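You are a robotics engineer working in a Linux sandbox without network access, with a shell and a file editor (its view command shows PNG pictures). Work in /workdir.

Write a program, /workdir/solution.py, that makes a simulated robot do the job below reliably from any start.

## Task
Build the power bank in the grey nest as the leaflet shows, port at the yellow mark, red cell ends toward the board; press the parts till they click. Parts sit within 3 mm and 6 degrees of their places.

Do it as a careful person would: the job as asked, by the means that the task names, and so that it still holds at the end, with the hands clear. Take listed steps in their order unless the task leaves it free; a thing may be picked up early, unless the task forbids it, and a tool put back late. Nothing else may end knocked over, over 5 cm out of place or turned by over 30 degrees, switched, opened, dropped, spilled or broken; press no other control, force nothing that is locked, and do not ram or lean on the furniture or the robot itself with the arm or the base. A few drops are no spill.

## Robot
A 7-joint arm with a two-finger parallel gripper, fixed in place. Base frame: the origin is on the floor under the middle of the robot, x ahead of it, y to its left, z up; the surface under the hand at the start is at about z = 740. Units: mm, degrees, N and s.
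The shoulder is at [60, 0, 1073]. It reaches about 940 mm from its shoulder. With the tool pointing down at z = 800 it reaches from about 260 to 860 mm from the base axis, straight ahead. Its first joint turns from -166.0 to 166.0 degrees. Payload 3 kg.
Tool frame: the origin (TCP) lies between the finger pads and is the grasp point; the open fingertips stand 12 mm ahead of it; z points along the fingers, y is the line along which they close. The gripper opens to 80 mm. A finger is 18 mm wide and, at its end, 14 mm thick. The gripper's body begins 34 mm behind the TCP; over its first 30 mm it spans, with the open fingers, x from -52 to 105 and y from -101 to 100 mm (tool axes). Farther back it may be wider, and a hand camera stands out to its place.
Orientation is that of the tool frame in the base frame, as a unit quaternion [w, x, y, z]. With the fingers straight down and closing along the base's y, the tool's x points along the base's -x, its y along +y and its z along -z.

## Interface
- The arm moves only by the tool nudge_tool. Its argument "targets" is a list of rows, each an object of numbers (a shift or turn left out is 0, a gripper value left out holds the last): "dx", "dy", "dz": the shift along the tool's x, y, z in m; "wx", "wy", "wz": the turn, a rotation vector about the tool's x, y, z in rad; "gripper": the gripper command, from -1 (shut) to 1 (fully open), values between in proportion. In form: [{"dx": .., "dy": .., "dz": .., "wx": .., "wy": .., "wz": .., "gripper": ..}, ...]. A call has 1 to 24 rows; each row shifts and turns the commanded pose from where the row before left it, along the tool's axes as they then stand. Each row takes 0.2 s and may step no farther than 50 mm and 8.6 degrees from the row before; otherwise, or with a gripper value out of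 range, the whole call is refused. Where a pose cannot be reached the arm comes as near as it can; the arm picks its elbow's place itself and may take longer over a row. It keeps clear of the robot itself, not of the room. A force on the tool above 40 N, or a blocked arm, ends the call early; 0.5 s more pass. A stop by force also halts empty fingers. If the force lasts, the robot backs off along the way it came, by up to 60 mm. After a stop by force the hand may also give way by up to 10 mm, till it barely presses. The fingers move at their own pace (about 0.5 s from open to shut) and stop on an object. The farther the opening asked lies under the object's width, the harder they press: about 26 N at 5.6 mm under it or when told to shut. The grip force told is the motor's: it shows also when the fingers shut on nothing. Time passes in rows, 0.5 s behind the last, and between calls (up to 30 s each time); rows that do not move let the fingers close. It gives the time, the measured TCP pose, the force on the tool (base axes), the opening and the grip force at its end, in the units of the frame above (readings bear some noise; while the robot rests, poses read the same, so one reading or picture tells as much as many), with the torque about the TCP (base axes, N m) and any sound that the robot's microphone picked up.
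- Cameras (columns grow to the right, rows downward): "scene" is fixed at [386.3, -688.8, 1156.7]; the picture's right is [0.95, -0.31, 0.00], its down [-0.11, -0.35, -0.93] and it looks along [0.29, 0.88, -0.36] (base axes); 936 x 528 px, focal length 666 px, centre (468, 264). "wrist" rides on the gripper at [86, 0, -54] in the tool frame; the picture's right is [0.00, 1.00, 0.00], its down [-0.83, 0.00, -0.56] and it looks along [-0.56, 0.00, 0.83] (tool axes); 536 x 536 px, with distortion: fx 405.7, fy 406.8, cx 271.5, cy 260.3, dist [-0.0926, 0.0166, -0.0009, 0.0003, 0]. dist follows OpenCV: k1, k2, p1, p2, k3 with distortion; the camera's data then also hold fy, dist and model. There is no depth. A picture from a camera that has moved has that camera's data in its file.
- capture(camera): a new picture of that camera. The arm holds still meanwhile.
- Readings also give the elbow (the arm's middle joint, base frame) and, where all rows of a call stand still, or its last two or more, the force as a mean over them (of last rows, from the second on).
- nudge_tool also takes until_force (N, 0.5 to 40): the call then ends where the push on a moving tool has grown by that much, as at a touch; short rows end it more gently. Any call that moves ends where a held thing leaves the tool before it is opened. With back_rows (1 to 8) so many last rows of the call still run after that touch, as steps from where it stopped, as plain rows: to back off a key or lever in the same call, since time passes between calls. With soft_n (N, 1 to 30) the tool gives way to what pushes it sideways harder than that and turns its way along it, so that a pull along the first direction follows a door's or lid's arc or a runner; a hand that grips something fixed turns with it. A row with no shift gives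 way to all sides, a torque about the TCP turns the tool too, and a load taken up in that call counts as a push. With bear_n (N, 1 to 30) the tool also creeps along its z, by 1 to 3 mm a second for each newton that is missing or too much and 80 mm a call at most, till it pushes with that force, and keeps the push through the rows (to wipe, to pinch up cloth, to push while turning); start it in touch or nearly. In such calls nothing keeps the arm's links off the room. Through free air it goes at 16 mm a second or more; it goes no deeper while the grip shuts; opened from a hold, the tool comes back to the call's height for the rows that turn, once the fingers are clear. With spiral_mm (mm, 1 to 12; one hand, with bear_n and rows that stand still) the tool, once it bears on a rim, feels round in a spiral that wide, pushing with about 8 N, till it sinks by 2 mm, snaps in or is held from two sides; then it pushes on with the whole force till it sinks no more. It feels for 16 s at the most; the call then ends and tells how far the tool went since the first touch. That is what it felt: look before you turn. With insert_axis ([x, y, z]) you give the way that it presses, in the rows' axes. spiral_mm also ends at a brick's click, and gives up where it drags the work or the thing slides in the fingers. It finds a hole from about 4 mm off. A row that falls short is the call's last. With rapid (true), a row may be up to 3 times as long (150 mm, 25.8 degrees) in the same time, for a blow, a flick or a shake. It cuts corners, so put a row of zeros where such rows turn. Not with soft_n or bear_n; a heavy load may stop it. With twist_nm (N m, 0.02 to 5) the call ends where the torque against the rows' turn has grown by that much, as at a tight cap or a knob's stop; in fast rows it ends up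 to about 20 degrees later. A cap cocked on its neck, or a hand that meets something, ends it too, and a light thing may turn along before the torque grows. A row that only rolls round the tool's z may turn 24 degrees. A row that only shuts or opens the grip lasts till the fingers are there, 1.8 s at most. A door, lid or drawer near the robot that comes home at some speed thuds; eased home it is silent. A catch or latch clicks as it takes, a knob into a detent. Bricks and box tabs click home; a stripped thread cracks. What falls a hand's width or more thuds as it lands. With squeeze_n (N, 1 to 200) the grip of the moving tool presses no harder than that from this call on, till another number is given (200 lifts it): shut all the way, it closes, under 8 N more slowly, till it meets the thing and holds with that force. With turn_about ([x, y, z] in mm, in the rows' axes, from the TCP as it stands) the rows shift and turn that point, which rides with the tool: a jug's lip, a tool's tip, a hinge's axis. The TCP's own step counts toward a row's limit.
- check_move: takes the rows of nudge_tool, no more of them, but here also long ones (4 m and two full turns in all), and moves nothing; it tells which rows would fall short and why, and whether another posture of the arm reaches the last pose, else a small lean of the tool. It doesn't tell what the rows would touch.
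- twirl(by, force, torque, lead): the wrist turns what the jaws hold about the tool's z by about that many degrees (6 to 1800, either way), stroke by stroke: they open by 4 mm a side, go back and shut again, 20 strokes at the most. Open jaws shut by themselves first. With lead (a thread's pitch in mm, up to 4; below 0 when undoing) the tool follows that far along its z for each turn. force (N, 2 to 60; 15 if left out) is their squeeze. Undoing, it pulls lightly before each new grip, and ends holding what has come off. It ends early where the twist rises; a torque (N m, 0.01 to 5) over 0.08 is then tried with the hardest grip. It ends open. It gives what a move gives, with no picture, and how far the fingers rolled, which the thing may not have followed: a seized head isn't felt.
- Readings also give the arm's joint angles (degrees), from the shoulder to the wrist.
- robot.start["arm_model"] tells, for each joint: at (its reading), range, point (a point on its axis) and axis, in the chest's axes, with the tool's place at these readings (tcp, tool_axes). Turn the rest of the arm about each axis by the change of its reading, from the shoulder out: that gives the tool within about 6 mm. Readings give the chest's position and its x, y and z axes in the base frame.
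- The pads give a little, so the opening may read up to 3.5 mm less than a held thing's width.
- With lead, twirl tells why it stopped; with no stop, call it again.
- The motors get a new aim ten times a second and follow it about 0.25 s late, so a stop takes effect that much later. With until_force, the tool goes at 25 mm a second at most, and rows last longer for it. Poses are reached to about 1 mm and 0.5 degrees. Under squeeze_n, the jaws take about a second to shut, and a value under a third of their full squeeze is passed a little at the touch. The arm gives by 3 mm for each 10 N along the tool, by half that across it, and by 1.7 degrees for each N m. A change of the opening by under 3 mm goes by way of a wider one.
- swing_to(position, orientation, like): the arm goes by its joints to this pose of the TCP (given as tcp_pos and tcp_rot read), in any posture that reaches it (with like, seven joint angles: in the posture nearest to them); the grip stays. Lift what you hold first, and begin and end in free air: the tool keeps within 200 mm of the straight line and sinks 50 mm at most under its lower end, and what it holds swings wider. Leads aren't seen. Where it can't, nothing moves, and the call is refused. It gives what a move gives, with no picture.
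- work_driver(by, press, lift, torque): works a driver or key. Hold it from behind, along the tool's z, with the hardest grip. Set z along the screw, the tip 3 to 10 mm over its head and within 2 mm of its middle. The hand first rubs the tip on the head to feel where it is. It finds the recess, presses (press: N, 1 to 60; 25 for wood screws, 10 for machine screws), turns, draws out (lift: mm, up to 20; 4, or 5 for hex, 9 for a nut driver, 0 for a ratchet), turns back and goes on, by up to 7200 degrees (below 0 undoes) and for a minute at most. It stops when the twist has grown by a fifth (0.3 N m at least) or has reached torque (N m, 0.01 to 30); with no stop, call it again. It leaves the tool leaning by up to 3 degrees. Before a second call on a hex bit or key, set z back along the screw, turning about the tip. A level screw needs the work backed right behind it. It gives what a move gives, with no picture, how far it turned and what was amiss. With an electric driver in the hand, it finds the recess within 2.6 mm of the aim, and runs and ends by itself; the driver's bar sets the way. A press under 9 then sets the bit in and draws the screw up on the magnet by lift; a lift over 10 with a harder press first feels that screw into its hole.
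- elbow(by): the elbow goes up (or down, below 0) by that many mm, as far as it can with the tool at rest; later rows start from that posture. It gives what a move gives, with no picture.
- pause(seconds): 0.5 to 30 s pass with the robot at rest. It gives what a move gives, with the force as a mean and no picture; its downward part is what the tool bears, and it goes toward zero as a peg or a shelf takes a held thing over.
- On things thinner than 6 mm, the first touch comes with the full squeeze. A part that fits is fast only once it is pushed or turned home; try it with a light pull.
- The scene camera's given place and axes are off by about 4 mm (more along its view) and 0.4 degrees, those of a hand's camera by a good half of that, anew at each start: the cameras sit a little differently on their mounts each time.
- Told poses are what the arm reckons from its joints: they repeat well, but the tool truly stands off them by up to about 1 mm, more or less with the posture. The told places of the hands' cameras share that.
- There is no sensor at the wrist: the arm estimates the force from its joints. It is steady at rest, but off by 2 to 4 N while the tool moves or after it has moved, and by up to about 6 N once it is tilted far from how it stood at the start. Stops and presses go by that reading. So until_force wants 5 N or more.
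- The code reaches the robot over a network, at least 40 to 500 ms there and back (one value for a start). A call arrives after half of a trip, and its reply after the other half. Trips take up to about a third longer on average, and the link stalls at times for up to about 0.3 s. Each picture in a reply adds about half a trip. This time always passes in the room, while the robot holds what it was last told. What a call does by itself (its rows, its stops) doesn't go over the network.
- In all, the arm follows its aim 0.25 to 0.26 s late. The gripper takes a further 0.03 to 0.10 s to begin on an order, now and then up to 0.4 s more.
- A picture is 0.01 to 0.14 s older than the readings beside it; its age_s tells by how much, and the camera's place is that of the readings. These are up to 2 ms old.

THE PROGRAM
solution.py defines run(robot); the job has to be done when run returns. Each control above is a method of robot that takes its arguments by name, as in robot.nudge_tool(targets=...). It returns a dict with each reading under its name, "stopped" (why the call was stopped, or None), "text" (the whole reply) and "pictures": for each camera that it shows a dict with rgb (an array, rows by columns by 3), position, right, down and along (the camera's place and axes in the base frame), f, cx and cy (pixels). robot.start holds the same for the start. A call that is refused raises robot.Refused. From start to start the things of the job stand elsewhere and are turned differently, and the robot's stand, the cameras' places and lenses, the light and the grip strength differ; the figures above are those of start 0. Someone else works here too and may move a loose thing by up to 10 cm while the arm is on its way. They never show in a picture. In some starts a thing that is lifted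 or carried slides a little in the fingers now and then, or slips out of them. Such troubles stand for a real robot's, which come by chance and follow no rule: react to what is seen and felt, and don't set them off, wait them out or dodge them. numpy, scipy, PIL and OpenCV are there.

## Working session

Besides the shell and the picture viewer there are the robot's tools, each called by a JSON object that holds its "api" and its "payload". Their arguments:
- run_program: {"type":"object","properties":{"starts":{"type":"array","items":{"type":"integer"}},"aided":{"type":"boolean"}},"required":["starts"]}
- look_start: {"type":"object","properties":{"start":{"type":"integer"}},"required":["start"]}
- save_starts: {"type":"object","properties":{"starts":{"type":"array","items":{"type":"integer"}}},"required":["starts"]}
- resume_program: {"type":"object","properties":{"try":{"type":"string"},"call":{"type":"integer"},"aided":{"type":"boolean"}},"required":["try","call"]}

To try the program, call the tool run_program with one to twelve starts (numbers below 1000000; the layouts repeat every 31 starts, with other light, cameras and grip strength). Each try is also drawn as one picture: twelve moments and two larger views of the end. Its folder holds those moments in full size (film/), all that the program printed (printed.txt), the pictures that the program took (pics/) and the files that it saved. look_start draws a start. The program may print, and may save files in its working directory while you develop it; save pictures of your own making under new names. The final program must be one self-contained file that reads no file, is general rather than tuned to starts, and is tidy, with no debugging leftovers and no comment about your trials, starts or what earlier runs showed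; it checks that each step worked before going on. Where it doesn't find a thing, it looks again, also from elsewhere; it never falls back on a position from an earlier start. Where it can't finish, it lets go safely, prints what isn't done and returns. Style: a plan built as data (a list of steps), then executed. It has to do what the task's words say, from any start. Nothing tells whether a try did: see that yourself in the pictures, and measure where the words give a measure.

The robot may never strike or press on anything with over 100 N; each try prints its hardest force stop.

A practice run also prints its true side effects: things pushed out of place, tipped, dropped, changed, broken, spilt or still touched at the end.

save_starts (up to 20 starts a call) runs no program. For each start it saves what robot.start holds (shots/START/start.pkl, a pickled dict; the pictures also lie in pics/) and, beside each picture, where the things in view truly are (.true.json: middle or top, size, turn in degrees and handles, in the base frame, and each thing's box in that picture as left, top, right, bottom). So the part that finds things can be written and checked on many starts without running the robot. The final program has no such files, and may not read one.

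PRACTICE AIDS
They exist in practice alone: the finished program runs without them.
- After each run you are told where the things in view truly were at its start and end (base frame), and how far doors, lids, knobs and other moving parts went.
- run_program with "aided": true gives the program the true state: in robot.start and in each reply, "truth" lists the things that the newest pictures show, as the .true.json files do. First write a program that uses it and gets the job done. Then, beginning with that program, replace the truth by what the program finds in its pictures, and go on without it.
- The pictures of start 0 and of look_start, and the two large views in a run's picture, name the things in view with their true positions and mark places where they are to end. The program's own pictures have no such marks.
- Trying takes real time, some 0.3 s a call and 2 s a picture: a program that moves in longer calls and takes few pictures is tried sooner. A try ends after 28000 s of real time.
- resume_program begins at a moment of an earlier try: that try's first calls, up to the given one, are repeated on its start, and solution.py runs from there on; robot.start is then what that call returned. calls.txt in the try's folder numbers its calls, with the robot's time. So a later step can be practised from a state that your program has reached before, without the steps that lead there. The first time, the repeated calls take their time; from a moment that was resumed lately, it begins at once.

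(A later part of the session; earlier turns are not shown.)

```bash
cd /workdir/dev; cat p3_view.py p4_find.py
```

```text
# ---------------------------------------------------------------- pictures

TABLE_Z = 740.0
TABLE_COLOUR = np.array([65.0, 88.0, 108.0])
CHROMA = np.eye(3) - 0.8 / 3


class View:
    """A picture without lens distortion, balanced so that the table has its usual colour."""

    def __init__(self, picture):
        rgb = picture["rgb"]
        self.f = picture["f"]
        self.size = np.array(rgb.shape[1::-1]) + 40
        self.middle = self.size / 2
        lens = np.array([[self.f, 0, picture["cx"]], [0, picture.get("fy", self.f), picture["cy"]], [0, 0, 1]])
        ideal = np.array([[self.f, 0, self.middle[0]], [0, self.f, self.middle[1]], [0, 0, 1]])
        u, v = cv2.initUndistortRectifyMap(lens, np.array(picture.get("dist", np.zeros(5))), None, ideal,
                                           tuple(map(int, self.size)), cv2.CV_32FC1)
        self.valid = (u > 1) & (v > 1) & (u < rgb.shape[1] - 2) & (v < rgb.shape[0] - 2)
        self.valid[[0, -1]] = self.valid[:, [0, -1]] = False
        image = cv2.remap(rgb.astype(np.float32), u, v, cv2.INTER_CUBIC, borderMode=cv2.BORDER_REPLICATE)
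        r, g, b = cv2.blur(image, (5, 5))[::4, ::4].reshape(-1, 3).T
        table = (b > 1.25 * r) & (g > 1.12 * r) & (b > 1.03 * g) & (b > 35)
        if table.sum() > 300:
            image *= (TABLE_COLOUR / [np.median(c[table]) for c in (r, g, b)]).astype(np.float32)
        self.image = cv2.GaussianBlur(np.maximum(image, 0), (0, 0), 0.6)
        axes = Rotation.from_matrix(np.c_[picture["right"], picture["down"], picture["along"]]).as_matrix()
        self.told = pose(picture["position"], axes)
        self.camera = self.told
        self.hand = []

    def project(self, points):
        p = apply(inv(self.camera), points)
        return self.f * p[..., :2] / np.maximum(p[..., 2:], 1e-3) + self.middle

    def rays(self, pixels):
        return np.c_[(pixels - self.middle) / self.f, np.ones(len(pixels))] @ self.camera[:3, :3].T

    def on_level(self, pixels, z):
        rays = self.rays(np.atleast_2d(pixels))
        return self.camera[:3, 3] + rays * ((z - self.camera[2, 3]) / np.minimum(rays[:, 2:], -1e-3))

    def inside(self, pixels):
        p = np.clip(np.round(pixels), 0, self.size - 1).astype(int)
        return self.valid[p[..., 1], p[..., 0]]

    def sample(self, pixels):
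        p = pixels.astype(np.float32)
        return cv2.remap(self.image, p[..., 0], p[..., 1], cv2.INTER_LINEAR, borderMode=cv2.BORDER_REPLICATE)

    def covered(self, scene, rim):
        """Mask of the pixels that the (shape, pose) in scene take up, widened by rim pixels."""
        mask = np.zeros(self.valid.shape, np.uint8)
        for shape, T in scene:
            for body, _ in shape.bodies:
                corners = apply(T, body.corners)
                corners = corners[apply(inv(self.camera), corners)[:, 2] > 10]
                if len(corners) > 2:
                    cv2.fillConvexPoly(mask, cv2.convexHull(self.project(corners).astype(np.int32)), 1)
        return cv2.dilate(mask, np.ones((rim, rim), np.uint8)) > 0

    def render(self, scene, pixels):
        """Depth, expected colour and number of the (shape, pose) in scene seen at pixels; the hand comes last."""
        rays = self.rays(pixels)
        depth, owner = np.full(len(rays), 1e6), np.full(len(rays), -1)
        colour = np.tile(TABLE_COLOUR, (len(rays), 1))
        for k, (shape, T) in enumerate(list(scene) + self.hand):
            d, c = shape.trace(apply(inv(T), self.camera[:3, 3]), rays @ T[:3, :3])
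            hit = d < depth
            depth[hit], colour[hit], owner[hit] = d[hit], c[hit], k
        return depth, colour, owner


class Outline:
    """The edges of a shape that stand out in a view, with the step in colour expected across each."""

    def __init__(self, view, shape, T, others=(), clearance=2.0):
        distance = np.linalg.norm(apply(T, shape.centre) - view.camera[:3, 3])
        pairs, share = shape.edge_points(2.5 * distance / view.f)
        a, b = shape.corners[pairs[:, 0]], shape.corners[pairs[:, 1]]
        points = a + share[:, None] * (b - a)
        world = apply(T, points)
        pixels = view.project(world)
        along = view.project(apply(T, points + 0.05 * unit(b - a))) - pixels
        normals = unit(along)[:, ::-1] * [1, -1]
        depth = apply(inv(view.camera), world)[:, 2]
        i = np.flatnonzero(view.inside(pixels) & (depth > 20))
        scene = [(shape, T), *others]

        def sides(offset):
            both = np.vstack([pixels[i] - offset * normals[i], pixels[i] + offset * normals[i]])
            return [x.reshape(2, len(i), *x.shape[1:]) for x in view.render(scene, both)]

        d, c, owner = sides(0.08)
        step = (c[1] - c[0]) @ CHROMA
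        keep = ((np.abs(d - depth[i]) < 1.5) & (owner == 0)).any(0) & (np.linalg.norm(step, axis=1) > 7)
        i, c, step = i[keep], c[:, keep], step[keep]
        _, wide, _ = sides(clearance)
        keep = np.linalg.norm((wide - c) @ CHROMA, axis=2).max(0) < 0.5 * np.linalg.norm(step, axis=1)
        i = i[keep]
        self.view, self.step = view, step[keep]
        self.points, self.normals, self.pairs, self.share = points[i], normals[i], pairs[i], share[i]

    def search(self, T, reach):
        """Finds each edge within reach pixels of where the pose T puts it."""
        pixels = self.view.project(apply(T, self.points))
        offsets = np.arange(-reach - 1.5, reach + 1.51, 0.5)
        across = pixels[:, None] + offsets[None, :, None] * self.normals[:, None]
        side = self.normals[:, None, ::-1] * [1, -1]
        profile = sum(self.view.sample(across + k * side) for k in (-1, 0, 1)) / 3
        change = (profile[:, 4:] - profile[:, :-4]) @ CHROMA
        size = np.linalg.norm(self.step, axis=1)
        slope = np.einsum("nkc,nc->nk", change, self.step / size[:, None])
        likeness = slope / (np.linalg.norm(change, axis=2) + 1e-6)
        mid = slope[:, 1:-1]
        peak = (mid >= slope[:, :-2]) & (mid > slope[:, 2:]) & (likeness[:, 1:-1] > 0.6)
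        strength = np.minimum(mid / size[:, None], 0.6)
        merit = np.where(peak, strength * (1 - 0.5 * (offsets[3:-3] / reach) ** 2), 0)
        n, k = np.arange(len(pixels)), merit.argmax(1)
        left, top, right = slope[n, k], slope[n, k + 1], slope[n, k + 2]
        found = offsets[k + 3] + 0.25 * np.clip((right - left) / (2 * top - left - right + 1e-6), -1, 1)
        self.targets = pixels + found[:, None] * self.normals
        seen = (merit[n, k] > 0.1) & (top > 2.5) & self.view.inside(self.targets)
        self.weights = seen * np.clip(top / 15, 0.3, 1)

    def errors(self, T):
        return ((self.view.project(apply(T, self.points)) - self.targets) * self.normals).sum(1)


def robust(errors, scale):
    return 1 / (1 + (errors / scale) ** 2)


def solve(errors_of, weights, spread, x, scale):
    """A few robust Gauss-Newton steps; spread says how far each unknown is expected to be from zero."""
    for _ in range(4):
        errors = errors_of(x)
        slopes = np.stack([errors_of(x + 0.01 * d) - errors for d in np.eye(len(x))], axis=1) / 0.01
        w = weights * robust(errors, scale)
        x = x - np.linalg.solve(slopes.T @ (w[:, None] * slopes) + np.diag(spread ** -2.0),
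                                slopes.T @ (w * errors) + x / spread ** 2)
    return x


def evidence(outlines):
    """Weights of the edge points; the errors of one view go together, so their sum is limited."""
    return np.concatenate([o.weights * min(8, 500 / max(o.weights.sum(), 1)) for o in outlines])


def agreement(outlines, T):
    hits = np.concatenate([(o.weights > 0) & (np.abs(o.errors(T)) < 1) for o in outlines])
    return hits.sum() / max(len(hits), 20)


def fit(views, shape, T, spread, others=(), axes=np.eye(4), reaches=(6, 3, 2), start=None):
    """Moves a shape from T till its edges lie on the pictures'; spread holds six freedoms along axes.

    Returns the pose and the share of the edges that agree with it.
    """
    pivot = pose(apply(T, shape.centre), axes[:3, :3])
    rest = inv(pivot) @ T

    def moved(x):
        return pivot @ twist(x) @ rest

    x = np.zeros(6) if start is None else untwist(inv(pivot) @ start @ inv(rest))
    for reach in reaches:
        outlines = [o for o in (Outline(v, shape, moved(x), others) for v in views) if len(o.points)]
        if not outlines:
            return T, 0.0
        for o in outlines:
            o.search(moved(x), reach)
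        x = solve(lambda x: np.concatenate([o.errors(moved(x)) for o in outlines]),
                  evidence(outlines), np.array(spread, float), x, reach / 4)
    return moved(x), agreement(outlines, moved(x))


def calibrate(views, nest):
    """Finds the nest and the camera's error on its mount from views all round the nest."""
    spread = np.array([20, 20, 0.7, 0.1, 0.1, 10, 3, 3, 6, 0.4, 0.4, 0.4])
    x = np.zeros(12)

    def settle(x):
        for view in views:
            view.camera = view.told @ twist(x[6:])
        return nest @ twist(x[:6])

    for reach in (20, 12, 7, 4, 3, 2):
        T = settle(x)
        outlines = [o for o in (Outline(v, NEST, T) for v in views) if len(o.points)]
        for o in outlines:
            o.search(T, reach)
        x = solve(lambda x: np.concatenate([o.errors(T) for T in [settle(x)] for o in outlines]),
                  evidence(outlines), spread, x, reach / 4)
    return settle(x), twist(x[6:]), agreement(outlines, settle(x))


def tone(colours):
    level = colours.mean(-1, keepdims=True) + 15
    return np.concatenate([(colours + 15) / level, 0.35 * np.log(level)], axis=-1)


def unlikeness(a, b):
    return np.minimum(np.linalg.norm(a - b, axis=-1), 0.45)


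def match(view, shape, T, slack, others=()):
    """Slides the shape's picture by up to slack mm. Returns how well it explains the view, and the slide."""
    corners = view.project(apply(T, shape.corners))
    low, high = corners.min(0), corners.max(0)
    step = np.sqrt(np.prod(high - low) / 350)
    pixels = np.stack(np.meshgrid(*[np.arange(a + step / 2, b, step) for a, b in zip(low, high)]), -1).reshape(-1, 2)
    _, colour, owner = view.render([(shape, T), *others], pixels)
    own = (owner == 0) & view.inside(pixels)
    if own.sum() < 20:
        return -1.0, np.zeros(2)
    scale = view.f / np.linalg.norm(T[:3, 3] - view.camera[:3, 3])
    slides = scale * slack * np.stack(np.meshgrid(*[np.linspace(-1, 1, 13)] * 2), -1).reshape(-1, 2)
    seen = tone(view.sample(slides[:, None] + pixels[own]))
    gain = (unlikeness(seen, tone(TABLE_COLOUR)) - unlikeness(seen, tone(colour[own]))).sum(1)
    return gain.max() * (step / scale) ** 2, slides[gain.argmax()]


def colour_mask(view, name):
    r, g, b = np.moveaxis(view.image + 4, -1, 0)
    mask = {
        "green": lambda: (b < 0.72 * g) & (r > 0.62 * g) & (r < 0.98 * g),
        "dark green": lambda: (r < 0.72 * g) & (b < 0.9 * g) & (b > r),
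        "purple": lambda: (r > 1.04 * g) & (b > 1.3 * g),
        "orange": lambda: (g < 0.72 * r) & (g > 0.42 * r) & (b < 0.75 * g),
        "yellow": lambda: (g < 0.95 * r) & (g > 0.7 * r) & (b < 0.55 * g),
        "light blue": lambda: (g - cv2.medianBlur(np.clip(g, 0, 255).astype(np.uint8), 61) > 18) & (b > 0.85 * g),
        "white": lambda: (r > 85) & (b < 1.12 * r) & (b > 0.72 * r) & (g < 1.15 * r),
        "black": lambda: (g < 52) & (b < 1.25 * r) & (b > 0.85 * r) & (g < 1.2 * r),
        "table": lambda: (b > 1.25 * r) & (b > 1.08 * g) & (g > 1.1 * r),
    }[name]()
    return mask & view.valid & ~view.covered(view.hand, 9)


def blobs(view, name, z, smallest, largest, hidden=()):
    """Outlines, on the level z, of the patches of a colour whose area in square mm lies in a range."""
    mask = (colour_mask(view, name) & ~view.covered(hidden, 5)).astype(np.uint8)
    mask = cv2.morphologyEx(mask, cv2.MORPH_CLOSE, np.ones((5, 5), np.uint8))
    found = []
    for contour in cv2.findContours(mask, cv2.RETR_EXTERNAL, cv2.CHAIN_APPROX_NONE)[0]:
        if cv2.contourArea(contour) > 8:
            outline = view.on_level(contour[:, 0].astype(float), z)[:, :2].astype(np.float32)
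            if smallest < cv2.contourArea(outline) < largest and np.linalg.norm(outline.mean(0)) < 1150:
                found.append(outline)
    return found


def middle_of(outline):
    return np.array(cv2.minAreaRect(outline)[0])


def locate(view, shape, rests, spot, slack, others=(), yaws=range(0, 360, 15), spread=(10, 10, 0.7, 0.2, 0.2, 15)):
    """The best pose of a shape lying near a spot on the table: (pose, agreement, explained area)."""
    tried = []
    for rest in rests:
        centre = apply(rest, shape.centre)
        middle = np.array([*spot, TABLE_Z + centre[2]])
        for yaw in yaws:
            T = shift(*spot, TABLE_Z) @ turn(Z, yaw) @ shift(-centre[0], -centre[1]) @ rest
            gain, slide = match(view, shape, T, slack, others)
            tried.append((gain, pose(view.on_level(view.project(middle) + slide, middle[2])[0] - middle) @ T))
    tried.sort(key=lambda t: -t[0])
    results = []
    for gain, T in tried[:4]:
        if gain > 0.5 * tried[0][0]:
            T, agrees = fit([view], shape, T, spread, others, reaches=(8, 5, 3, 2))
            results.append((T, agrees, match(view, shape, T, 0.3, others)[0]))
    return max(results, key=lambda r: r[1] * r[2], default=(None, 0.0, 0.0))


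def find_leaflet(views):
    """The leaflet's stand as (shape, pose), from the line where its white sheet meets the table."""
    points = []
    for view in views:
        white = cv2.morphologyEx(colour_mask(view, "white").astype(np.uint8), cv2.MORPH_OPEN, np.ones((3, 3)))
        _, labels, stats, _ = cv2.connectedComponentsWithStats(white)
        sheet = (stats[labels, cv2.CC_STAT_AREA] > 1500) & (labels > 0)
        rows, columns = np.nonzero(sheet[6:] & ~sheet[5:-1] & colour_mask(view, "table")[:-6])
        points.append(view.on_level(np.c_[columns, rows + 5.5], TABLE_Z)[:, :2])
    points = np.vstack(points)
    points = points[np.linalg.norm(points, axis=1) < 1300]
    if len(points) < 60:
        return None
    best = np.zeros(len(points), bool)
    for a, b in points[np.random.default_rng(0).integers(len(points), size=(500, 2))]:
        near = np.abs((points - a) @ (unit(b - a)[::-1] * [1, -1])) < 3
        if np.linalg.norm(b - a) > 120 and near.sum() > best.sum():
            best = near
    if best.sum() < 60:
        return None
    centre = points[best].mean(0)
    away = np.linalg.svd(points[best] - centre, full_matrices=False)[2][1]
    T = shift(*centre, TABLE_Z) @ turn(Z, np.degrees(np.arctan2(*(away * np.sign(away @ centre))[::-1])))
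    left, right = np.percentile((points[best] - centre) @ T[:2, 1], [0.5, 99.5])
    left, right = min(left, right - 420) - 5, max(right, left + 420) + 5
    return Shape([(np.vstack([layer(-1, 195, left, right, 0), layer(133, 140, left, right, 267)]), WHITE)]), T
```

```bash
cd /workdir/dev; cat p5_arm.py p9_dev.py
```

```text
# ---------------------------------------------------------------- the arm

YAW_RANGE = (-108, 198)
LONGEST_REACH = 716.0


class Unfinished(Exception):
    """The job cannot go on."""


def attitude(yaw, lean=(0, 0)):
    """The tool pointing down, turned by yaw and then leant by a level rotation vector."""
    return twist([0, 0, 0, *lean, 0]) @ turn(Z, yaw) @ DOWN


def lean_of(tool):
    axis = np.cross(-Z, tool[:3, 2])
    return unit(axis)[:2] * np.degrees(np.arctan2(np.linalg.norm(axis), -tool[2, 2]))


def raised(T, height):
    return shift(z=height) @ T


class Arm:
    def __init__(self, robot):
        self.robot = robot
        self.shoulder = np.array(robot.start["chest position"]) + robot.start["arm_model"]["point"][1]
        self.camera_error = np.eye(4)
        self.bias = np.zeros(3)
        self.clicks = 0
        self.note(robot.start)
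        self.view_of(robot.start["pictures"]["wrist"])

    def note(self, reply):
        w, x, y, z = reply["tcp_rot"]
        self.told = np.array(reply["tcp_pos"])
        self.tool = pose(self.told + self.bias, Rotation.from_quat([x, y, z, w]).as_matrix())
        self.opening, self.force = reply["opening"], np.array(reply["force"])
        self.stopped = reply["stopped"]
        self.clicks += "click" in reply["text"]

    def view_of(self, picture):
        view = View(picture)
        self.tool = view.tool = view.told @ inv(MOUNT)
        self.bias = self.tool[:3, 3] - self.told
        view.camera = view.told @ self.camera_error
        view.hand = fingers(self.tool, self.opening)
        return view

    def look(self):
        return self.view_of(self.robot.capture(camera="wrist")["pictures"]["wrist"])

    def bearing(self, position):
        x, y = position[:2] - self.shoulder[:2]
        return np.degrees(np.arctan2(y, x))

    def wrist_turn(self, tool):
        """The tool's yaw against the direction in which the arm stretches."""
        yaw = heading(inv(attitude(0, lean_of(tool)) @ inv(DOWN)) @ tool @ inv(DOWN))
        return wrap(yaw - self.bearing(tool[:3, 3]) - 45) + 45

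    def stretch(self, tool):
        """Distance from the shoulder to the wrist."""
        offset = tool[:3, 3] - 207 * tool[:3, 2] - self.shoulder
        along = offset @ tool[:3, 2]
        return np.hypot(along, np.sqrt(offset @ offset - along ** 2) - 88)

    def reaches(self, tool, spare=0.0):
        return (280 < self.stretch(tool) < LONGEST_REACH - spare
                and YAW_RANGE[0] + spare < self.wrist_turn(tool) < YAW_RANGE[1] - spare)

    def between(self, a, b, step=45.0):
        """Poses from a to b, turning the way that the wrist can."""
        yaws = [self.wrist_turn(T) + self.bearing(T[:3, 3]) for T in (a, b)]
        first, last = [np.r_[T[:3, 3], yaw, lean_of(T)] for T, yaw in zip((a, b), yaws)]
        change = last - first
        count = max(np.linalg.norm(change[:3]) / step, (abs(change[3]) + np.linalg.norm(change[4:])) / 8, 1)
        return [pose(v[:3]) @ attitude(v[3], v[4:]) for v in np.linspace(first, last, int(np.ceil(count)) + 1)[1:]]

    def follow(self, poses, opening=None, still=3, **options):
        """Goes through the poses; tells whether nothing stopped it."""
        rows = []
        for a, b in zip([self.tool] + poses, poses):
            v = untwist(inv(a) @ b)
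            rows.append(dict(zip(("dx", "dy", "dz", "wx", "wy", "wz"),
                                 map(float, np.r_[v[:3] / 1000, np.radians(v[3:])]))))
        rows += [{"dx": 0.0} for _ in range(still)]
        if opening is not None:
            rows[0]["gripper"] = float(np.clip(opening / 40 - 1, -1, 1))
        for i in range(0, len(rows), 24):
            self.note(self.robot.nudge_tool(targets=rows[i:i + 24], **options))
            if self.stopped:
                return False
        return True

    def move(self, goal, step=45.0, **options):
        return self.follow(self.between(self.tool, goal, step), **options)

    def trim(self, goal, tolerance=0.3):
        """Corrects what the arm's friction leaves of a move."""
        for _ in range(5):
            error = untwist(inv(goal @ shift(z=TIP)) @ self.tool @ shift(z=TIP))
            level = (goal[:3, :3] @ error[:3]) * [1, 1, 0.4]
            if np.linalg.norm(level) < tolerance and np.abs(error[3:]).max() < 0.4:
                break
            if not self.move(goal):
                return False
        return True

    def grip(self, opening, **options):
        self.follow([], opening, still=4, **options)




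# ======== dev hooks
import pickle, time, traceback, sys
_LOG=[]; _T0=time.time(); _PICS=[]; _TRUTH=[None]
def _p(*a): print(*a,flush=True)
def _f(T): return f"{np.round(T[:3,3],2).tolist()} yaw {heading(T):.2f} tilt {np.degrees(np.arccos(np.clip(T[2,2],-1,1))):.1f}"
_vo=Arm.view_of
def _view_of(self,picture):
    b=self.bias.copy(); v=_vo(self,picture); v.n=len(_PICS); _PICS.append((picture,self.opening,self.camera_error)); _p(f'  PIC {v.n} dbias {np.round(self.bias-b,2)}'); return v
Arm.view_of=_view_of
_fit=fit
def fit(views,shape,T,spread,others=(),axes=np.eye(4),reaches=(6,3,2),start=None):
    R,q=_fit(views,shape,T,spread,others,axes,reaches,start)
    who=sys._getframe(1).f_code.co_name
    name=next((k for k,v in KINDS.items() if v.shape is shape),'nest' if shape is NEST else 'whole')
    _LOG.append((views[-1].n,who,name,R,q))
    if who not in('locate','find_nest','try_hold') and reaches!=(2,):
        pv=pose(apply(T,shape.centre),axes[:3,:3]); _p(f'    fit {who} {name} q {q:.2f} d {np.round(untwist(inv(pv)@R@inv(T)@pv),2)} -> {_f(R)}')
    return R,q
_cal=calibrate
def calibrate(v,n):
    r=_cal(v,n); _p('CAL',_f(r[0]),np.round(untwist(r[1]),2),round(r[2],2)); return r
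_note=Arm.note; _N=[0]
def _nt(self,reply):
    _note(self,reply); self.reply=reply
    ex={k:v for k,v in reply.items() if k not in('stopped','text','time_s','tcp_pos','tcp_rot','force','torque','opening','gripper_force','joint angles','elbow',"joints allow a turn about the tool's z of",'chest position','chest axes','truth','pictures','arm_model','taken')}
    if ex or reply['stopped']: _p('  !!',reply['stopped'],ex)
Arm.note=_nt
_fo=Arm.follow
def _follow(self,poses,opening=None,still=3,**o):
    r=_fo(self,poses,opening,still,**o); f=sys._getframe(1)
    while f.f_code.co_name in('move','grip'): f=f.f_back
    e=np.r_[self.tool[:3,3]-poses[-1][:3,3],untwist(pose(rotation=self.tool[:3,:3]@poses[-1][:3,:3].T))[3:]] if poses else np.zeros(0)
    _p(f"  t{self.reply['time_s']} {f.f_code.co_name} n{len(poses)} at {np.round(self.tool[:3,3],1).tolist()} err {np.round(e,1).tolist()} F {self.force.tolist()} op {self.opening} gf {self.reply['gripper_force']} {o or ''}"+(f" J {self.reply['joint angles']}" if f.f_code.co_name=='travel' else ''))
    return r
Arm.follow=_follow
def _wrap(name,show):
    g=getattr(Job,name)
    def w(self,*a,**k):
        r=g(self,*a,**k); show(self,r,*a); return r
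    setattr(Job,name,w)
_wrap('survey',lambda s,r:_p('SURVEY',*[f'\n   {p.name} {_f(p.pose)}' for p in s.loose],'\n   leaflet',s.leaflet and (_f(s.leaflet[1]),s.leaflet[0].low,s.leaflet[0].high),'clutter',[np.round(c[0][0].centre[:2]).tolist() for c in s.clutter]))
_wrap('pick',lambda s,r,p,st:_p('PICKED',p.name,'lean',np.round(lean_of(s.arm.tool),1),'turn',round(s.arm.wrist_turn(s.arm.tool)),'stretch',round(s.arm.stretch(s.arm.tool)),'fitting',r.fitting))
_wrap('carry_out',lambda s,r,st:_p('DONE',st.label,'clicks',s.arm.clicks,'cpu',round(time.process_time())))
_run=run
def run(robot):
    try: _run(robot)
    except Exception: traceback.print_exc(file=sys.stdout)
    pickle.dump((_PICS,_LOG),open('dev.pkl','wb'))
```

```bash
cd /workdir/dev; cat p6_job.py
```

```text
# ---------------------------------------------------------------- the job

AREAS = {"green": (900, 14000), "purple": (250, 3500), "dark green": (120, 2500), "light blue": (60, 900),
         "orange": (40, 600)}
CARRY_HEIGHT = 34.0
PRESS_FORCE = 30.0


class Retry(Exception):
    """A part is not where or how it should be; it has to be looked for again."""


@dataclass(eq=False)
class Part:
    name: str
    pose: np.ndarray

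    @property
    def kind(self):
        return KINDS[self.name]

    @property
    def centre(self):
        return apply(self.pose, self.kind.shape.centre)


def distance(points, obstacles):
    """Least distance of points from the (bodies, pose) in obstacles and from the table."""
    least = points[:, 2].min() - TABLE_Z
    for bodies, T in obstacles:
        local = apply(inv(T), points)
        for body in bodies:
            near = local[((local - body.centre) ** 2).sum(1) < (body.radius + 15) ** 2]
            if len(near):
                least = min(least, (near @ body.planes[:, :3].T + body.planes[:, 3]).max(1).min())
    return least


def bodies_of(shape):
    return [body for body, _ in shape.bodies]


def freedoms(kind, T, axes, spread):
    """The spread for a fit, with a round part's turn about its own axis held."""
    spread = np.array(spread, float)
    if kind.round_about >= 0:
        spread[3 + np.abs(axes[:3, :3].T @ T[:3, kind.round_about]).argmax()] = 0.1
    return spread


class Job:
    def __init__(self, robot):
        self.arm = Arm(robot)
        self.nest = self.base = self.leaflet = None
        self.loose, self.fitted, self.clutter = [], [], []
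        self.held = self.in_hand = None

    # ---- what is known of the table

    def built(self):
        """The nest and the parts in it, as (shape, pose)."""
        return [(NEST, self.nest)] + [(p.kind.shape, p.pose) for p in self.fitted]

    def scenery(self, without=None):
        return self.built() + [(p.kind.shape, p.pose) for p in self.loose if p is not without]

    def obstacles(self, without=None):
        parts = [(p.kind.solids, p.pose) for p in self.fitted + self.loose if p is not without]
        return parts + [(bodies_of(NEST), self.nest)] + self.clutter

    def clear_of_leaflet(self, points):
        if self.leaflet is None:
            return True
        return distance(points[points[:, 2] > TABLE_Z + 6], [(bodies_of(self.leaflet[0]), self.leaflet[1])]) > 6

    def load_points(self, opening):
        points = hand_points(opening)
        if self.held is not None:
            points = np.vstack([points] + [apply(self.in_hand, b.corners) for b in self.held.kind.solids])
        return points

    # ---- getting about

    def travel(self, goal, opening=None):
        """Lifts, crosses above everything on the table and comes down at goal."""
        arm = self.arm
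        points = self.load_points(max(arm.opening, opening or 0))
        roof = max([TABLE_Z + CARRY_HEIGHT] + [apply(p.pose, p.kind.shape.corners)[:, 2].max() + 7
                                               for p in self.fitted])

        def lifted(T):
            return raised(T, max(0, roof - apply(T, points)[:, 2].min()))

        def drawn_in(T, by):
            return pose(-by * unit((T[:3, 3] - arm.shoulder) * [1, 1, 0])) @ T

        start, end = lifted(arm.tool), lifted(goal)
        for out, back in [(0, 0), (70, 0), (0, 70), (70, 70), (150, 150), (240, 240)]:
            stops = [start] + [drawn_in(T, by) for T, by in ((start, out), (end, back)) if by] + [end]
            path = [lifted(T) for a, b in zip(stops, stops[1:]) for T in arm.between(a, b, 40)]
            if all(arm.stretch(T) < LONGEST_REACH and self.clear_of_leaflet(apply(T, points)) for T in path[:-1]):
                break
        if start[2, 3] - arm.tool[2, 3] > 2 and not arm.move(start, 15, still=0):
            raise Retry(arm.stopped)
        if not arm.follow(path + arm.between(end, goal, 15), opening):
            raise Retry(arm.stopped)

    def viewpoint(self, point, range_, turns=(0, 45, -45, 90, -90, 170), tilts=(0, -15, 12)):
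        """A free pose from which the camera sees a point in the middle of its picture."""
        points = self.load_points(80)
        for extra in (0, 40, 90, 160):
            for tilt in tilts:
                for angle in turns:
                    R = turn(Z, self.arm.bearing(point) + angle) @ turn(Y, -tilt) @ DOWN
                    tool = pose(point - apply(R @ MOUNT, Z * (range_ + extra))) @ R
                    hand = apply(tool, points)
                    if self.arm.reaches(tool, 10) and hand[:, 2].min() > TABLE_Z + 45 and self.clear_of_leaflet(hand):
                        return tool
        return None

    def overview(self, bearing, radius=470, height=290):
        R = turn(Z, bearing) @ turn(Y, 12) @ DOWN
        self.travel(shift(*self.arm.shoulder[:2], TABLE_Z + height) @ turn(Z, bearing) @ shift(radius)
                    @ turn(Z, -bearing) @ R, 80)
        return self.arm.look()

    # ---- finding things

    def survey(self):
        """Finds the leaflet, the nest and the parts, and calibrates the camera."""
        views = []
        for bearings, radius in (((-24, -2, 20, 42), 470), ((60, 30, 8, -14, -45), 400)):
            views += [self.overview(b, radius) for b in bearings]
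            self.leaflet = find_leaflet(views)
            self.nest = self.find_nest(views)
            if self.nest is not None and self.leaflet is not None:
                break
        if self.nest is None:
            raise Unfinished("the nest was not found")
        close = []
        for range_, angle, tilt in [(230, 170, -10), (200, 90, 0), (200, 0, 15), (220, 0, -25), (200, -85, 0)]:
            tool = self.viewpoint(apply(self.nest, (0, 0, 9)), range_, (angle,), (tilt, tilt / 2, 0))
            if tool is not None:
                self.travel(tool)
                close.append(self.arm.look())
        self.nest, self.arm.camera_error, agrees = calibrate(close + views, self.nest)
        if agrees < 0.5:
            raise Unfinished("the nest could not be measured")
        self.base = self.nest @ SHELL_IN_NEST
        for view in views:
            self.spot_parts(view, KINDS)
        self.spot_clutter(views)

    def find_nest(self, views):
        best, most = None, 0.0
        for view in views:
            for outline in blobs(view, "yellow", TABLE_Z + 9, 250, 900, [self.leaflet] if self.leaflet else []):
                _, _, axes = np.linalg.svd(outline - outline.mean(0), full_matrices=False)
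                for flip in (0, 180):
                    T = (shift(*middle_of(outline), TABLE_Z) @ turn(Z, flip + np.degrees(np.arctan2(*axes[1, ::-1])))
                         @ shift(-76.5))
                    T, agrees = fit([view], NEST, T, (10, 10, 3, 0.2, 0.2, 10), reaches=(12, 8, 5, 3, 2))
                    merit = agrees * match(view, NEST, T, 0.3)[0]
                    if agrees > 0.5 and merit > most:
                        best, most = T, merit
        return None if best is None else shift(*best[:2, 3], TABLE_Z) @ turn(Z, heading(best))

    def spot_clutter(self, views):
        """Notes the low holders, to keep the fingertips off them."""
        hidden = self.scenery() + ([self.leaflet] if self.leaflet else [])
        for view in views:
            for colour in ("white", "black"):
                for outline in blobs(view, colour, TABLE_Z + 7, 700, 7000, hidden):
                    hull = cv2.convexHull(outline)[:, 0]
                    corners = np.vstack([np.c_[hull, np.full(len(hull), TABLE_Z + z)] for z in (0, 9)])
                    self.clutter.append((solid(corners), np.eye(4)))

    def spot_parts(self, view, names):
        """Adds the parts of these kinds that the view shows and that are not known yet."""
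        hidden = self.built()[1:] + ([self.leaflet] if self.leaflet else [])
        for colour in dict.fromkeys(KINDS[name].colour for name in names):
            for outline in blobs(view, colour, TABLE_Z + 10, *AREAS[colour], hidden):
                spot = middle_of(outline)
                if any(np.linalg.norm(p.centre[:2] - spot) < 15 and p.kind.colour == colour for p in self.loose):
                    continue
                guesses = [(name, *self.locate(view, name, spot)) for name in names if KINDS[name].colour == colour]
                name, T, agrees, _ = max(guesses, key=lambda g: g[2] * g[3])
                if agrees > 0.55:
                    self.remember(Part(name, T), agrees, view)

    def locate(self, view, name, spot):
        kind = KINDS[name]
        size = np.linalg.norm(kind.shape.high - kind.shape.low)
        spread = (10, 10, 2, 1, 1, 15) if name == "cell" else (10, 10, 0.7, 0.2, 0.2, 15)
        yaws = [0] if name == "button" else range(0, 360 if name != "display" else 180, 15)
        return locate(view, kind.shape, kind.rests, spot, 4 + size / 10, self.built(), yaws, spread)

    def remember(self, part, agrees, view):
        same = [p for p in self.loose if np.linalg.norm(p.centre - part.centre) < 15 and p.name == part.name]
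        if not same:
            self.loose.append(part)

    def search(self, name, last):
        """Looks for a loose part of a kind: round where it was last seen, then over the whole table."""
        def known():
            return [p for p in self.loose if p.name == name]

        if last is not None and not known():
            for turns in ((0, 45, -45), (90, -90, 170)):
                tool = self.viewpoint(np.array([*last[:2], TABLE_Z]), 300, turns)
                if tool is not None and not known():
                    self.travel(tool, 80)
                    self.spot_parts(self.arm.look(), [name])
        for bearing, radius, height in [(b, r, h) for r, h in ((470, 290), (590, 220), (340, 250))
                                        for b in (-42, -22, -2, 18, 38, 55)]:
            if not known():
                self.spot_parts(self.overview(bearing, radius, height), [name])
        if not known():
            raise Unfinished(f"no loose {name} was found")
        return min(known(), key=lambda p: np.linalg.norm(p.centre - self.arm.shoulder))

    def measure(self, part, views, reaches=(8, 4, 2)):
        """Refines a loose part's pose; tells whether the newest view still shows it there."""
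        frame = part.pose if part.name == "cell" else np.eye(4)
        spread = (5, 5, 2, 0.1, 4, 8) if part.name == "cell" else (5, 5, 0.6, 0.3, 0.3, 8)
        T, agrees = fit(views, part.kind.shape, part.pose, freedoms(part.kind, part.pose, frame, spread),
                        self.scenery(part), frame, reaches)
        if len(views) > 1:
            agrees = fit(views[-1:], part.kind.shape, T, [0.2] * 6, self.scenery(part), reaches=(2,))[1]
        if agrees > 0.5:
            part.pose = T
        return agrees > 0.5

    # ---- choosing how to hold a part

    def grasps(self, part):
        """Ways to take a part, the plainest first: (grip, tool pose, opening on the way in)."""
        options = []
        for number, grip in enumerate(part.kind.grips):
            point, axis = apply(part.pose, grip.point), part.pose[:3, :3] @ grip.axis
            if abs(axis[2]) > 0.35:
                continue
            for across in (axis, -axis):
                down = unit(across * across[2] - Z)
                level = pose(point, np.c_[np.cross(across, down), across, down])
                twisted = abs(self.arm.wrist_turn(level) - 45) / 60
                options += [(abs(pitch) + 2.5 * abs(roll) + twisted + 0.5 * number * (part.name != "button"),
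                             grip, level, pitch, roll)
                            for pitch in range(-52, 53, 4) for roll in (0, 4, -4, 8, -8, 12, -12, 16, -16)]
        others = self.obstacles(part)
        for _, grip, level, pitch, roll in sorted(options, key=lambda o: o[0]):
            tool = level @ turn(X, roll) @ turn(Y, pitch) @ shift(z=grip.bite - TIP)
            if not self.arm.reaches(tool, 6):
                continue
            for room in (12, 7):
                opening = min(80, grip.width + room)
                hand = apply(tool, hand_points(opening))
                if (distance(hand, others) > 2 and distance(hand, [(part.kind.solids, part.pose)]) > 0.5
                        and self.clear_of_leaflet(hand) and distance(hand - 15 * tool[:3, 2], others) > 2):
                    yield grip, tool, opening
                    break

    def seating(self, step, in_hand, width):
        """How to bring a part held like this to its seat: (its pose there, gap at which to let go), or None."""
        kind = KINDS[step.kind]
        seats = [self.base @ step.seat @ S for S in kind.symmetries]
        tools = [seat @ inv(in_hand) for seat in seats]
        costs = [np.linalg.norm(lean_of(T)) + abs(self.arm.wrist_turn(T) - 80) / 40 for T in tools]
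        points, obstacles = hand_points(min(80, width + 4)), self.obstacles()
        for k in np.argsort(costs)[:8]:
            hand = apply(tools[k], points)
            if self.arm.reaches(tools[k], 2) and self.clear_of_leaflet(hand):
                for gap in np.arange(0, kind.gap + 0.1, 0.5):
                    if distance(hand + gap * Z, obstacles) > 0.4:
                        return step.seat @ kind.symmetries[k], gap
        return None

    def direct_grasp(self, part, step):
        for count, (grip, tool, opening) in enumerate(self.grasps(part)):
            if grip.fitting and self.seating(step, self.squared(part, grip, tool), grip.width):
                return grip, tool, opening
            if count > 60:
                break
        return None

    @staticmethod
    def squared(part, grip, tool):
        """The part's pose in the tool once the pads have centred it and turned it square."""
        T = inv(tool) @ part.pose
        point, axis = apply(T, grip.point), T[:3, :3] @ grip.axis
        swing = np.cross(axis * np.sign(axis[1]), Y)
        return pose(point * [1, 0, 1]) @ twist([0, 0, 0, *np.degrees(swing)]) @ pose(-point) @ T

    # ---- picking

    def pick(self, part, step):
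        """Takes a part, by a grasp that lets it be fitted if there is one. Returns the grip."""
        arm = self.arm
        views = []
        for _ in range(5):
            choice = self.direct_grasp(part, step) or next(self.grasps(part), None)
            if choice is None:
                raise Unfinished(f"the {part.name} cannot be reached")
            grip, tool, opening = choice
            hover = raised(tool @ shift(z=-20), 28)
            if views and np.abs(untwist(inv(hover) @ arm.tool)).max() < 8:
                break
            self.travel(hover, opening)
            views = [arm.look()]
            if not self.measure(part, views):
                raise Retry(f"the {part.name} is no longer where it was")
        for back in (16, 0):
            grasp = self.regrasp(part, grip, tool)
            if not arm.move(grasp @ shift(z=-back), 8, opening=opening, until_force=10):
                arm.move(grasp @ shift(z=-30), 10)
                raise Retry(f"the hand met something at the {part.name}")
            arm.trim(grasp @ shift(z=-back), 0.5)
            views.append(arm.look())
            if not self.measure(part, views, (4, 2)):
                arm.move(grasp @ shift(z=-30), 10)
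                raise Retry(f"the {part.name} is no longer where it was")
        self.in_hand = self.squared(part, grip, arm.tool)
        arm.grip(0)
        if not grip.width - 5 < arm.opening < grip.width + 2.5:
            self.let_go(grip.width + 10)
            raise Retry(f"the fingers closed to {arm.opening} mm on the {part.name}")
        self.loose.remove(part)
        self.held = part
        return grip

    @staticmethod
    def regrasp(part, grip, tool):
        """The same grasp, brought onto the part's newest pose."""
        axis = part.pose[:3, :3] @ grip.axis
        swing = wrap(2 * np.degrees(np.arctan2(axis[1], axis[0]) - np.arctan2(tool[1, 1], tool[0, 1]))) / 2
        swing = swing if part.name != "button" and abs(swing) < 10 else 0
        R = turn(Z, swing) @ pose(rotation=tool[:3, :3])
        return pose(apply(part.pose, grip.point)) @ R @ shift(z=grip.bite - TIP)

    def let_go(self, opening):
        self.arm.grip(min(80, opening))
        self.held = None
        self.arm.move(raised(self.arm.tool, 25), 8)

    def check_hold(self, view):
        """Measures how the held part sits between the fingers."""
        kind, tool = self.held.kind, view.tool
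        expected = tool @ self.in_hand
        others = self.scenery()
        T, agrees = fit([view], kind.shape, expected, freedoms(kind, expected, tool, (0.4, 0.5, 0.4, 1, 3, 1)),
                        others, tool)
        if agrees < 0.45:
            raise Retry(f"the {self.held.name} is not seen in the hand")
        self.in_hand = inv(tool) @ T

    # ---- putting down

    def set_aside(self, step, grip):
        """Puts the held part on a free spot from which it can be taken in a better way."""
        part, arm = self.held, self.arm
        kind = part.kind
        obstacles = self.obstacles()
        radius = np.linalg.norm((kind.shape.high - kind.shape.low)[:2]) / 2 + 30
        ring = np.vstack([lathe(0, 0, [(r, TABLE_Z + 3)], 24) for r in np.arange(5, radius + 8, 8)])
        spots = [arm.shoulder[:2] + r * np.array([np.cos(a), np.sin(a)])
                 for r in range(400, 721, 40) for a in np.radians(np.arange(-30, 45, 4))]
        spots = sorted((s for s in spots if distance(ring + [*s, 0], obstacles) > 2.5),
                       key=lambda s: np.linalg.norm(s - arm.tool[:2, 3]))
        now = arm.tool @ self.in_hand
        for spot in spots:
            for rest in kind.rests:
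                for yaw in heading(now) + np.array([0, 30, -30, 60, -60, 90, -90, 135, -135, 180]):
                    T = shift(*spot, TABLE_Z) @ turn(Z, yaw) @ rest
                    tool = min((T @ S @ inv(self.in_hand) for S in kind.symmetries), key=lambda t: t[2, 2])
                    hand = apply(tool, hand_points(min(80, grip.width + 10)))
                    if (arm.reaches(tool, 12) and distance(hand, obstacles) > 1.5 and self.clear_of_leaflet(hand)
                            and self.direct_grasp(Part(part.name, T), step)):
                        self.travel(raised(tool, 12))
                        arm.move(raised(tool, -1), 2, until_force=6)
                        self.let_go(grip.width + 10)
                        self.loose.append(Part(part.name, T))
                        return
        raise Unfinished(f"there is no free spot for the {part.name}")

    def measure_build(self, view):
        """Corrects the place of the nest and all in it, as the arm finds it in its present posture."""
        shown = self.built()[-6:] if self.fitted else self.built()
        held = [(self.held.kind.shape, view.tool @ self.in_hand)] if self.held else []
        whole = merged([(shape, inv(self.base) @ T) for shape, T in self.built()])
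        T, agrees = fit([view], whole, self.base, (1, 1, 0.5, 0.2, 0.2, 0.5), held, reaches=(5, 3, 2))
        if agrees > 0.4:
            change = T @ inv(self.base)
            self.base, self.nest = T, change @ self.nest
            for part in self.fitted:
                part.pose = change @ part.pose

    def insert(self, step, grip):
        """Lowers the held part into its seat and lets go. Tells whether its hold allowed that."""
        arm = self.arm
        for height in (24, 11):
            plan = self.seating(step, self.in_hand, grip.width)
            if plan is None:
                return False
            seat, gap = plan
            goal = raised(self.base @ seat @ inv(self.in_hand), height + (step.kind == "cell") * 8)
            if height == 24:
                self.travel(goal)
            elif not arm.move(goal, 6, until_force=8):
                raise Retry(arm.stopped)
            view = arm.look()
            self.check_hold(view)
            self.measure_build(view)
        plan = self.seating(step, self.in_hand, grip.width)
        if plan is None:
            return False
        seat, gap = plan
        goal = self.base @ seat @ inv(self.in_hand)
        arm.trim(raised(goal, 9 + (step.kind == "cell") * 8), 0.25)
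        arm.move(raised(goal, gap - (gap == 0) * 3), 1.0, until_force=12)
        view = arm.look()
        part = self.held
        part.pose = self.base @ seat
        self.let_go(grip.width + 5)
        self.fitted.append(part)
        return True

    def press(self, step):
        arm = self.arm
        part = self.fitted[-1]
        for point in step.presses:
            yaw = heading(self.base) + 180
            top = pose(apply(self.base @ step.seat, point)) @ attitude(yaw) @ shift(z=-TIP)
            self.travel(raised(top, 30), 0)
            arm.look()
            arm.move(raised(top, 7), 8, until_force=10)
            arm.trim(raised(top, 7), 0.6)
            arm.move(raised(top, -11), 1.0, until_force=PRESS_FORCE)
            arm.move(raised(top, 35), 8)
            arm.grip(60)
            arm.look()

    def carry_out(self, step):
        last = None
        for _ in range(8):
            part = self.search(step.kind, last)
            last = part.centre
            try:
                grip = self.pick(part, step)
                self.arm.move(raised(self.arm.tool, 20), 6)
                self.check_hold(self.arm.look())
                if grip.fitting and self.insert(step, grip):
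                    self.press(step)
                    return
                self.set_aside(step, grip)
            except Retry as reason:
                print(f"{step.label}: {reason}")
                if self.held:
                    raise Unfinished(reason)
                if part in self.loose:
                    self.loose.remove(part)
        raise Unfinished(f"the {step.kind} would not go in")


def run(robot):
    job = Job(robot)
    done = 0
    try:
        job.survey()
        for step in PLAN:
            job.carry_out(step)
            done += 1
    except (Unfinished, Retry, robot.Refused) as reason:
        print(f"Stopped: {reason}. Not done: {', '.join(step.label for step in PLAN[done:])}.")
```

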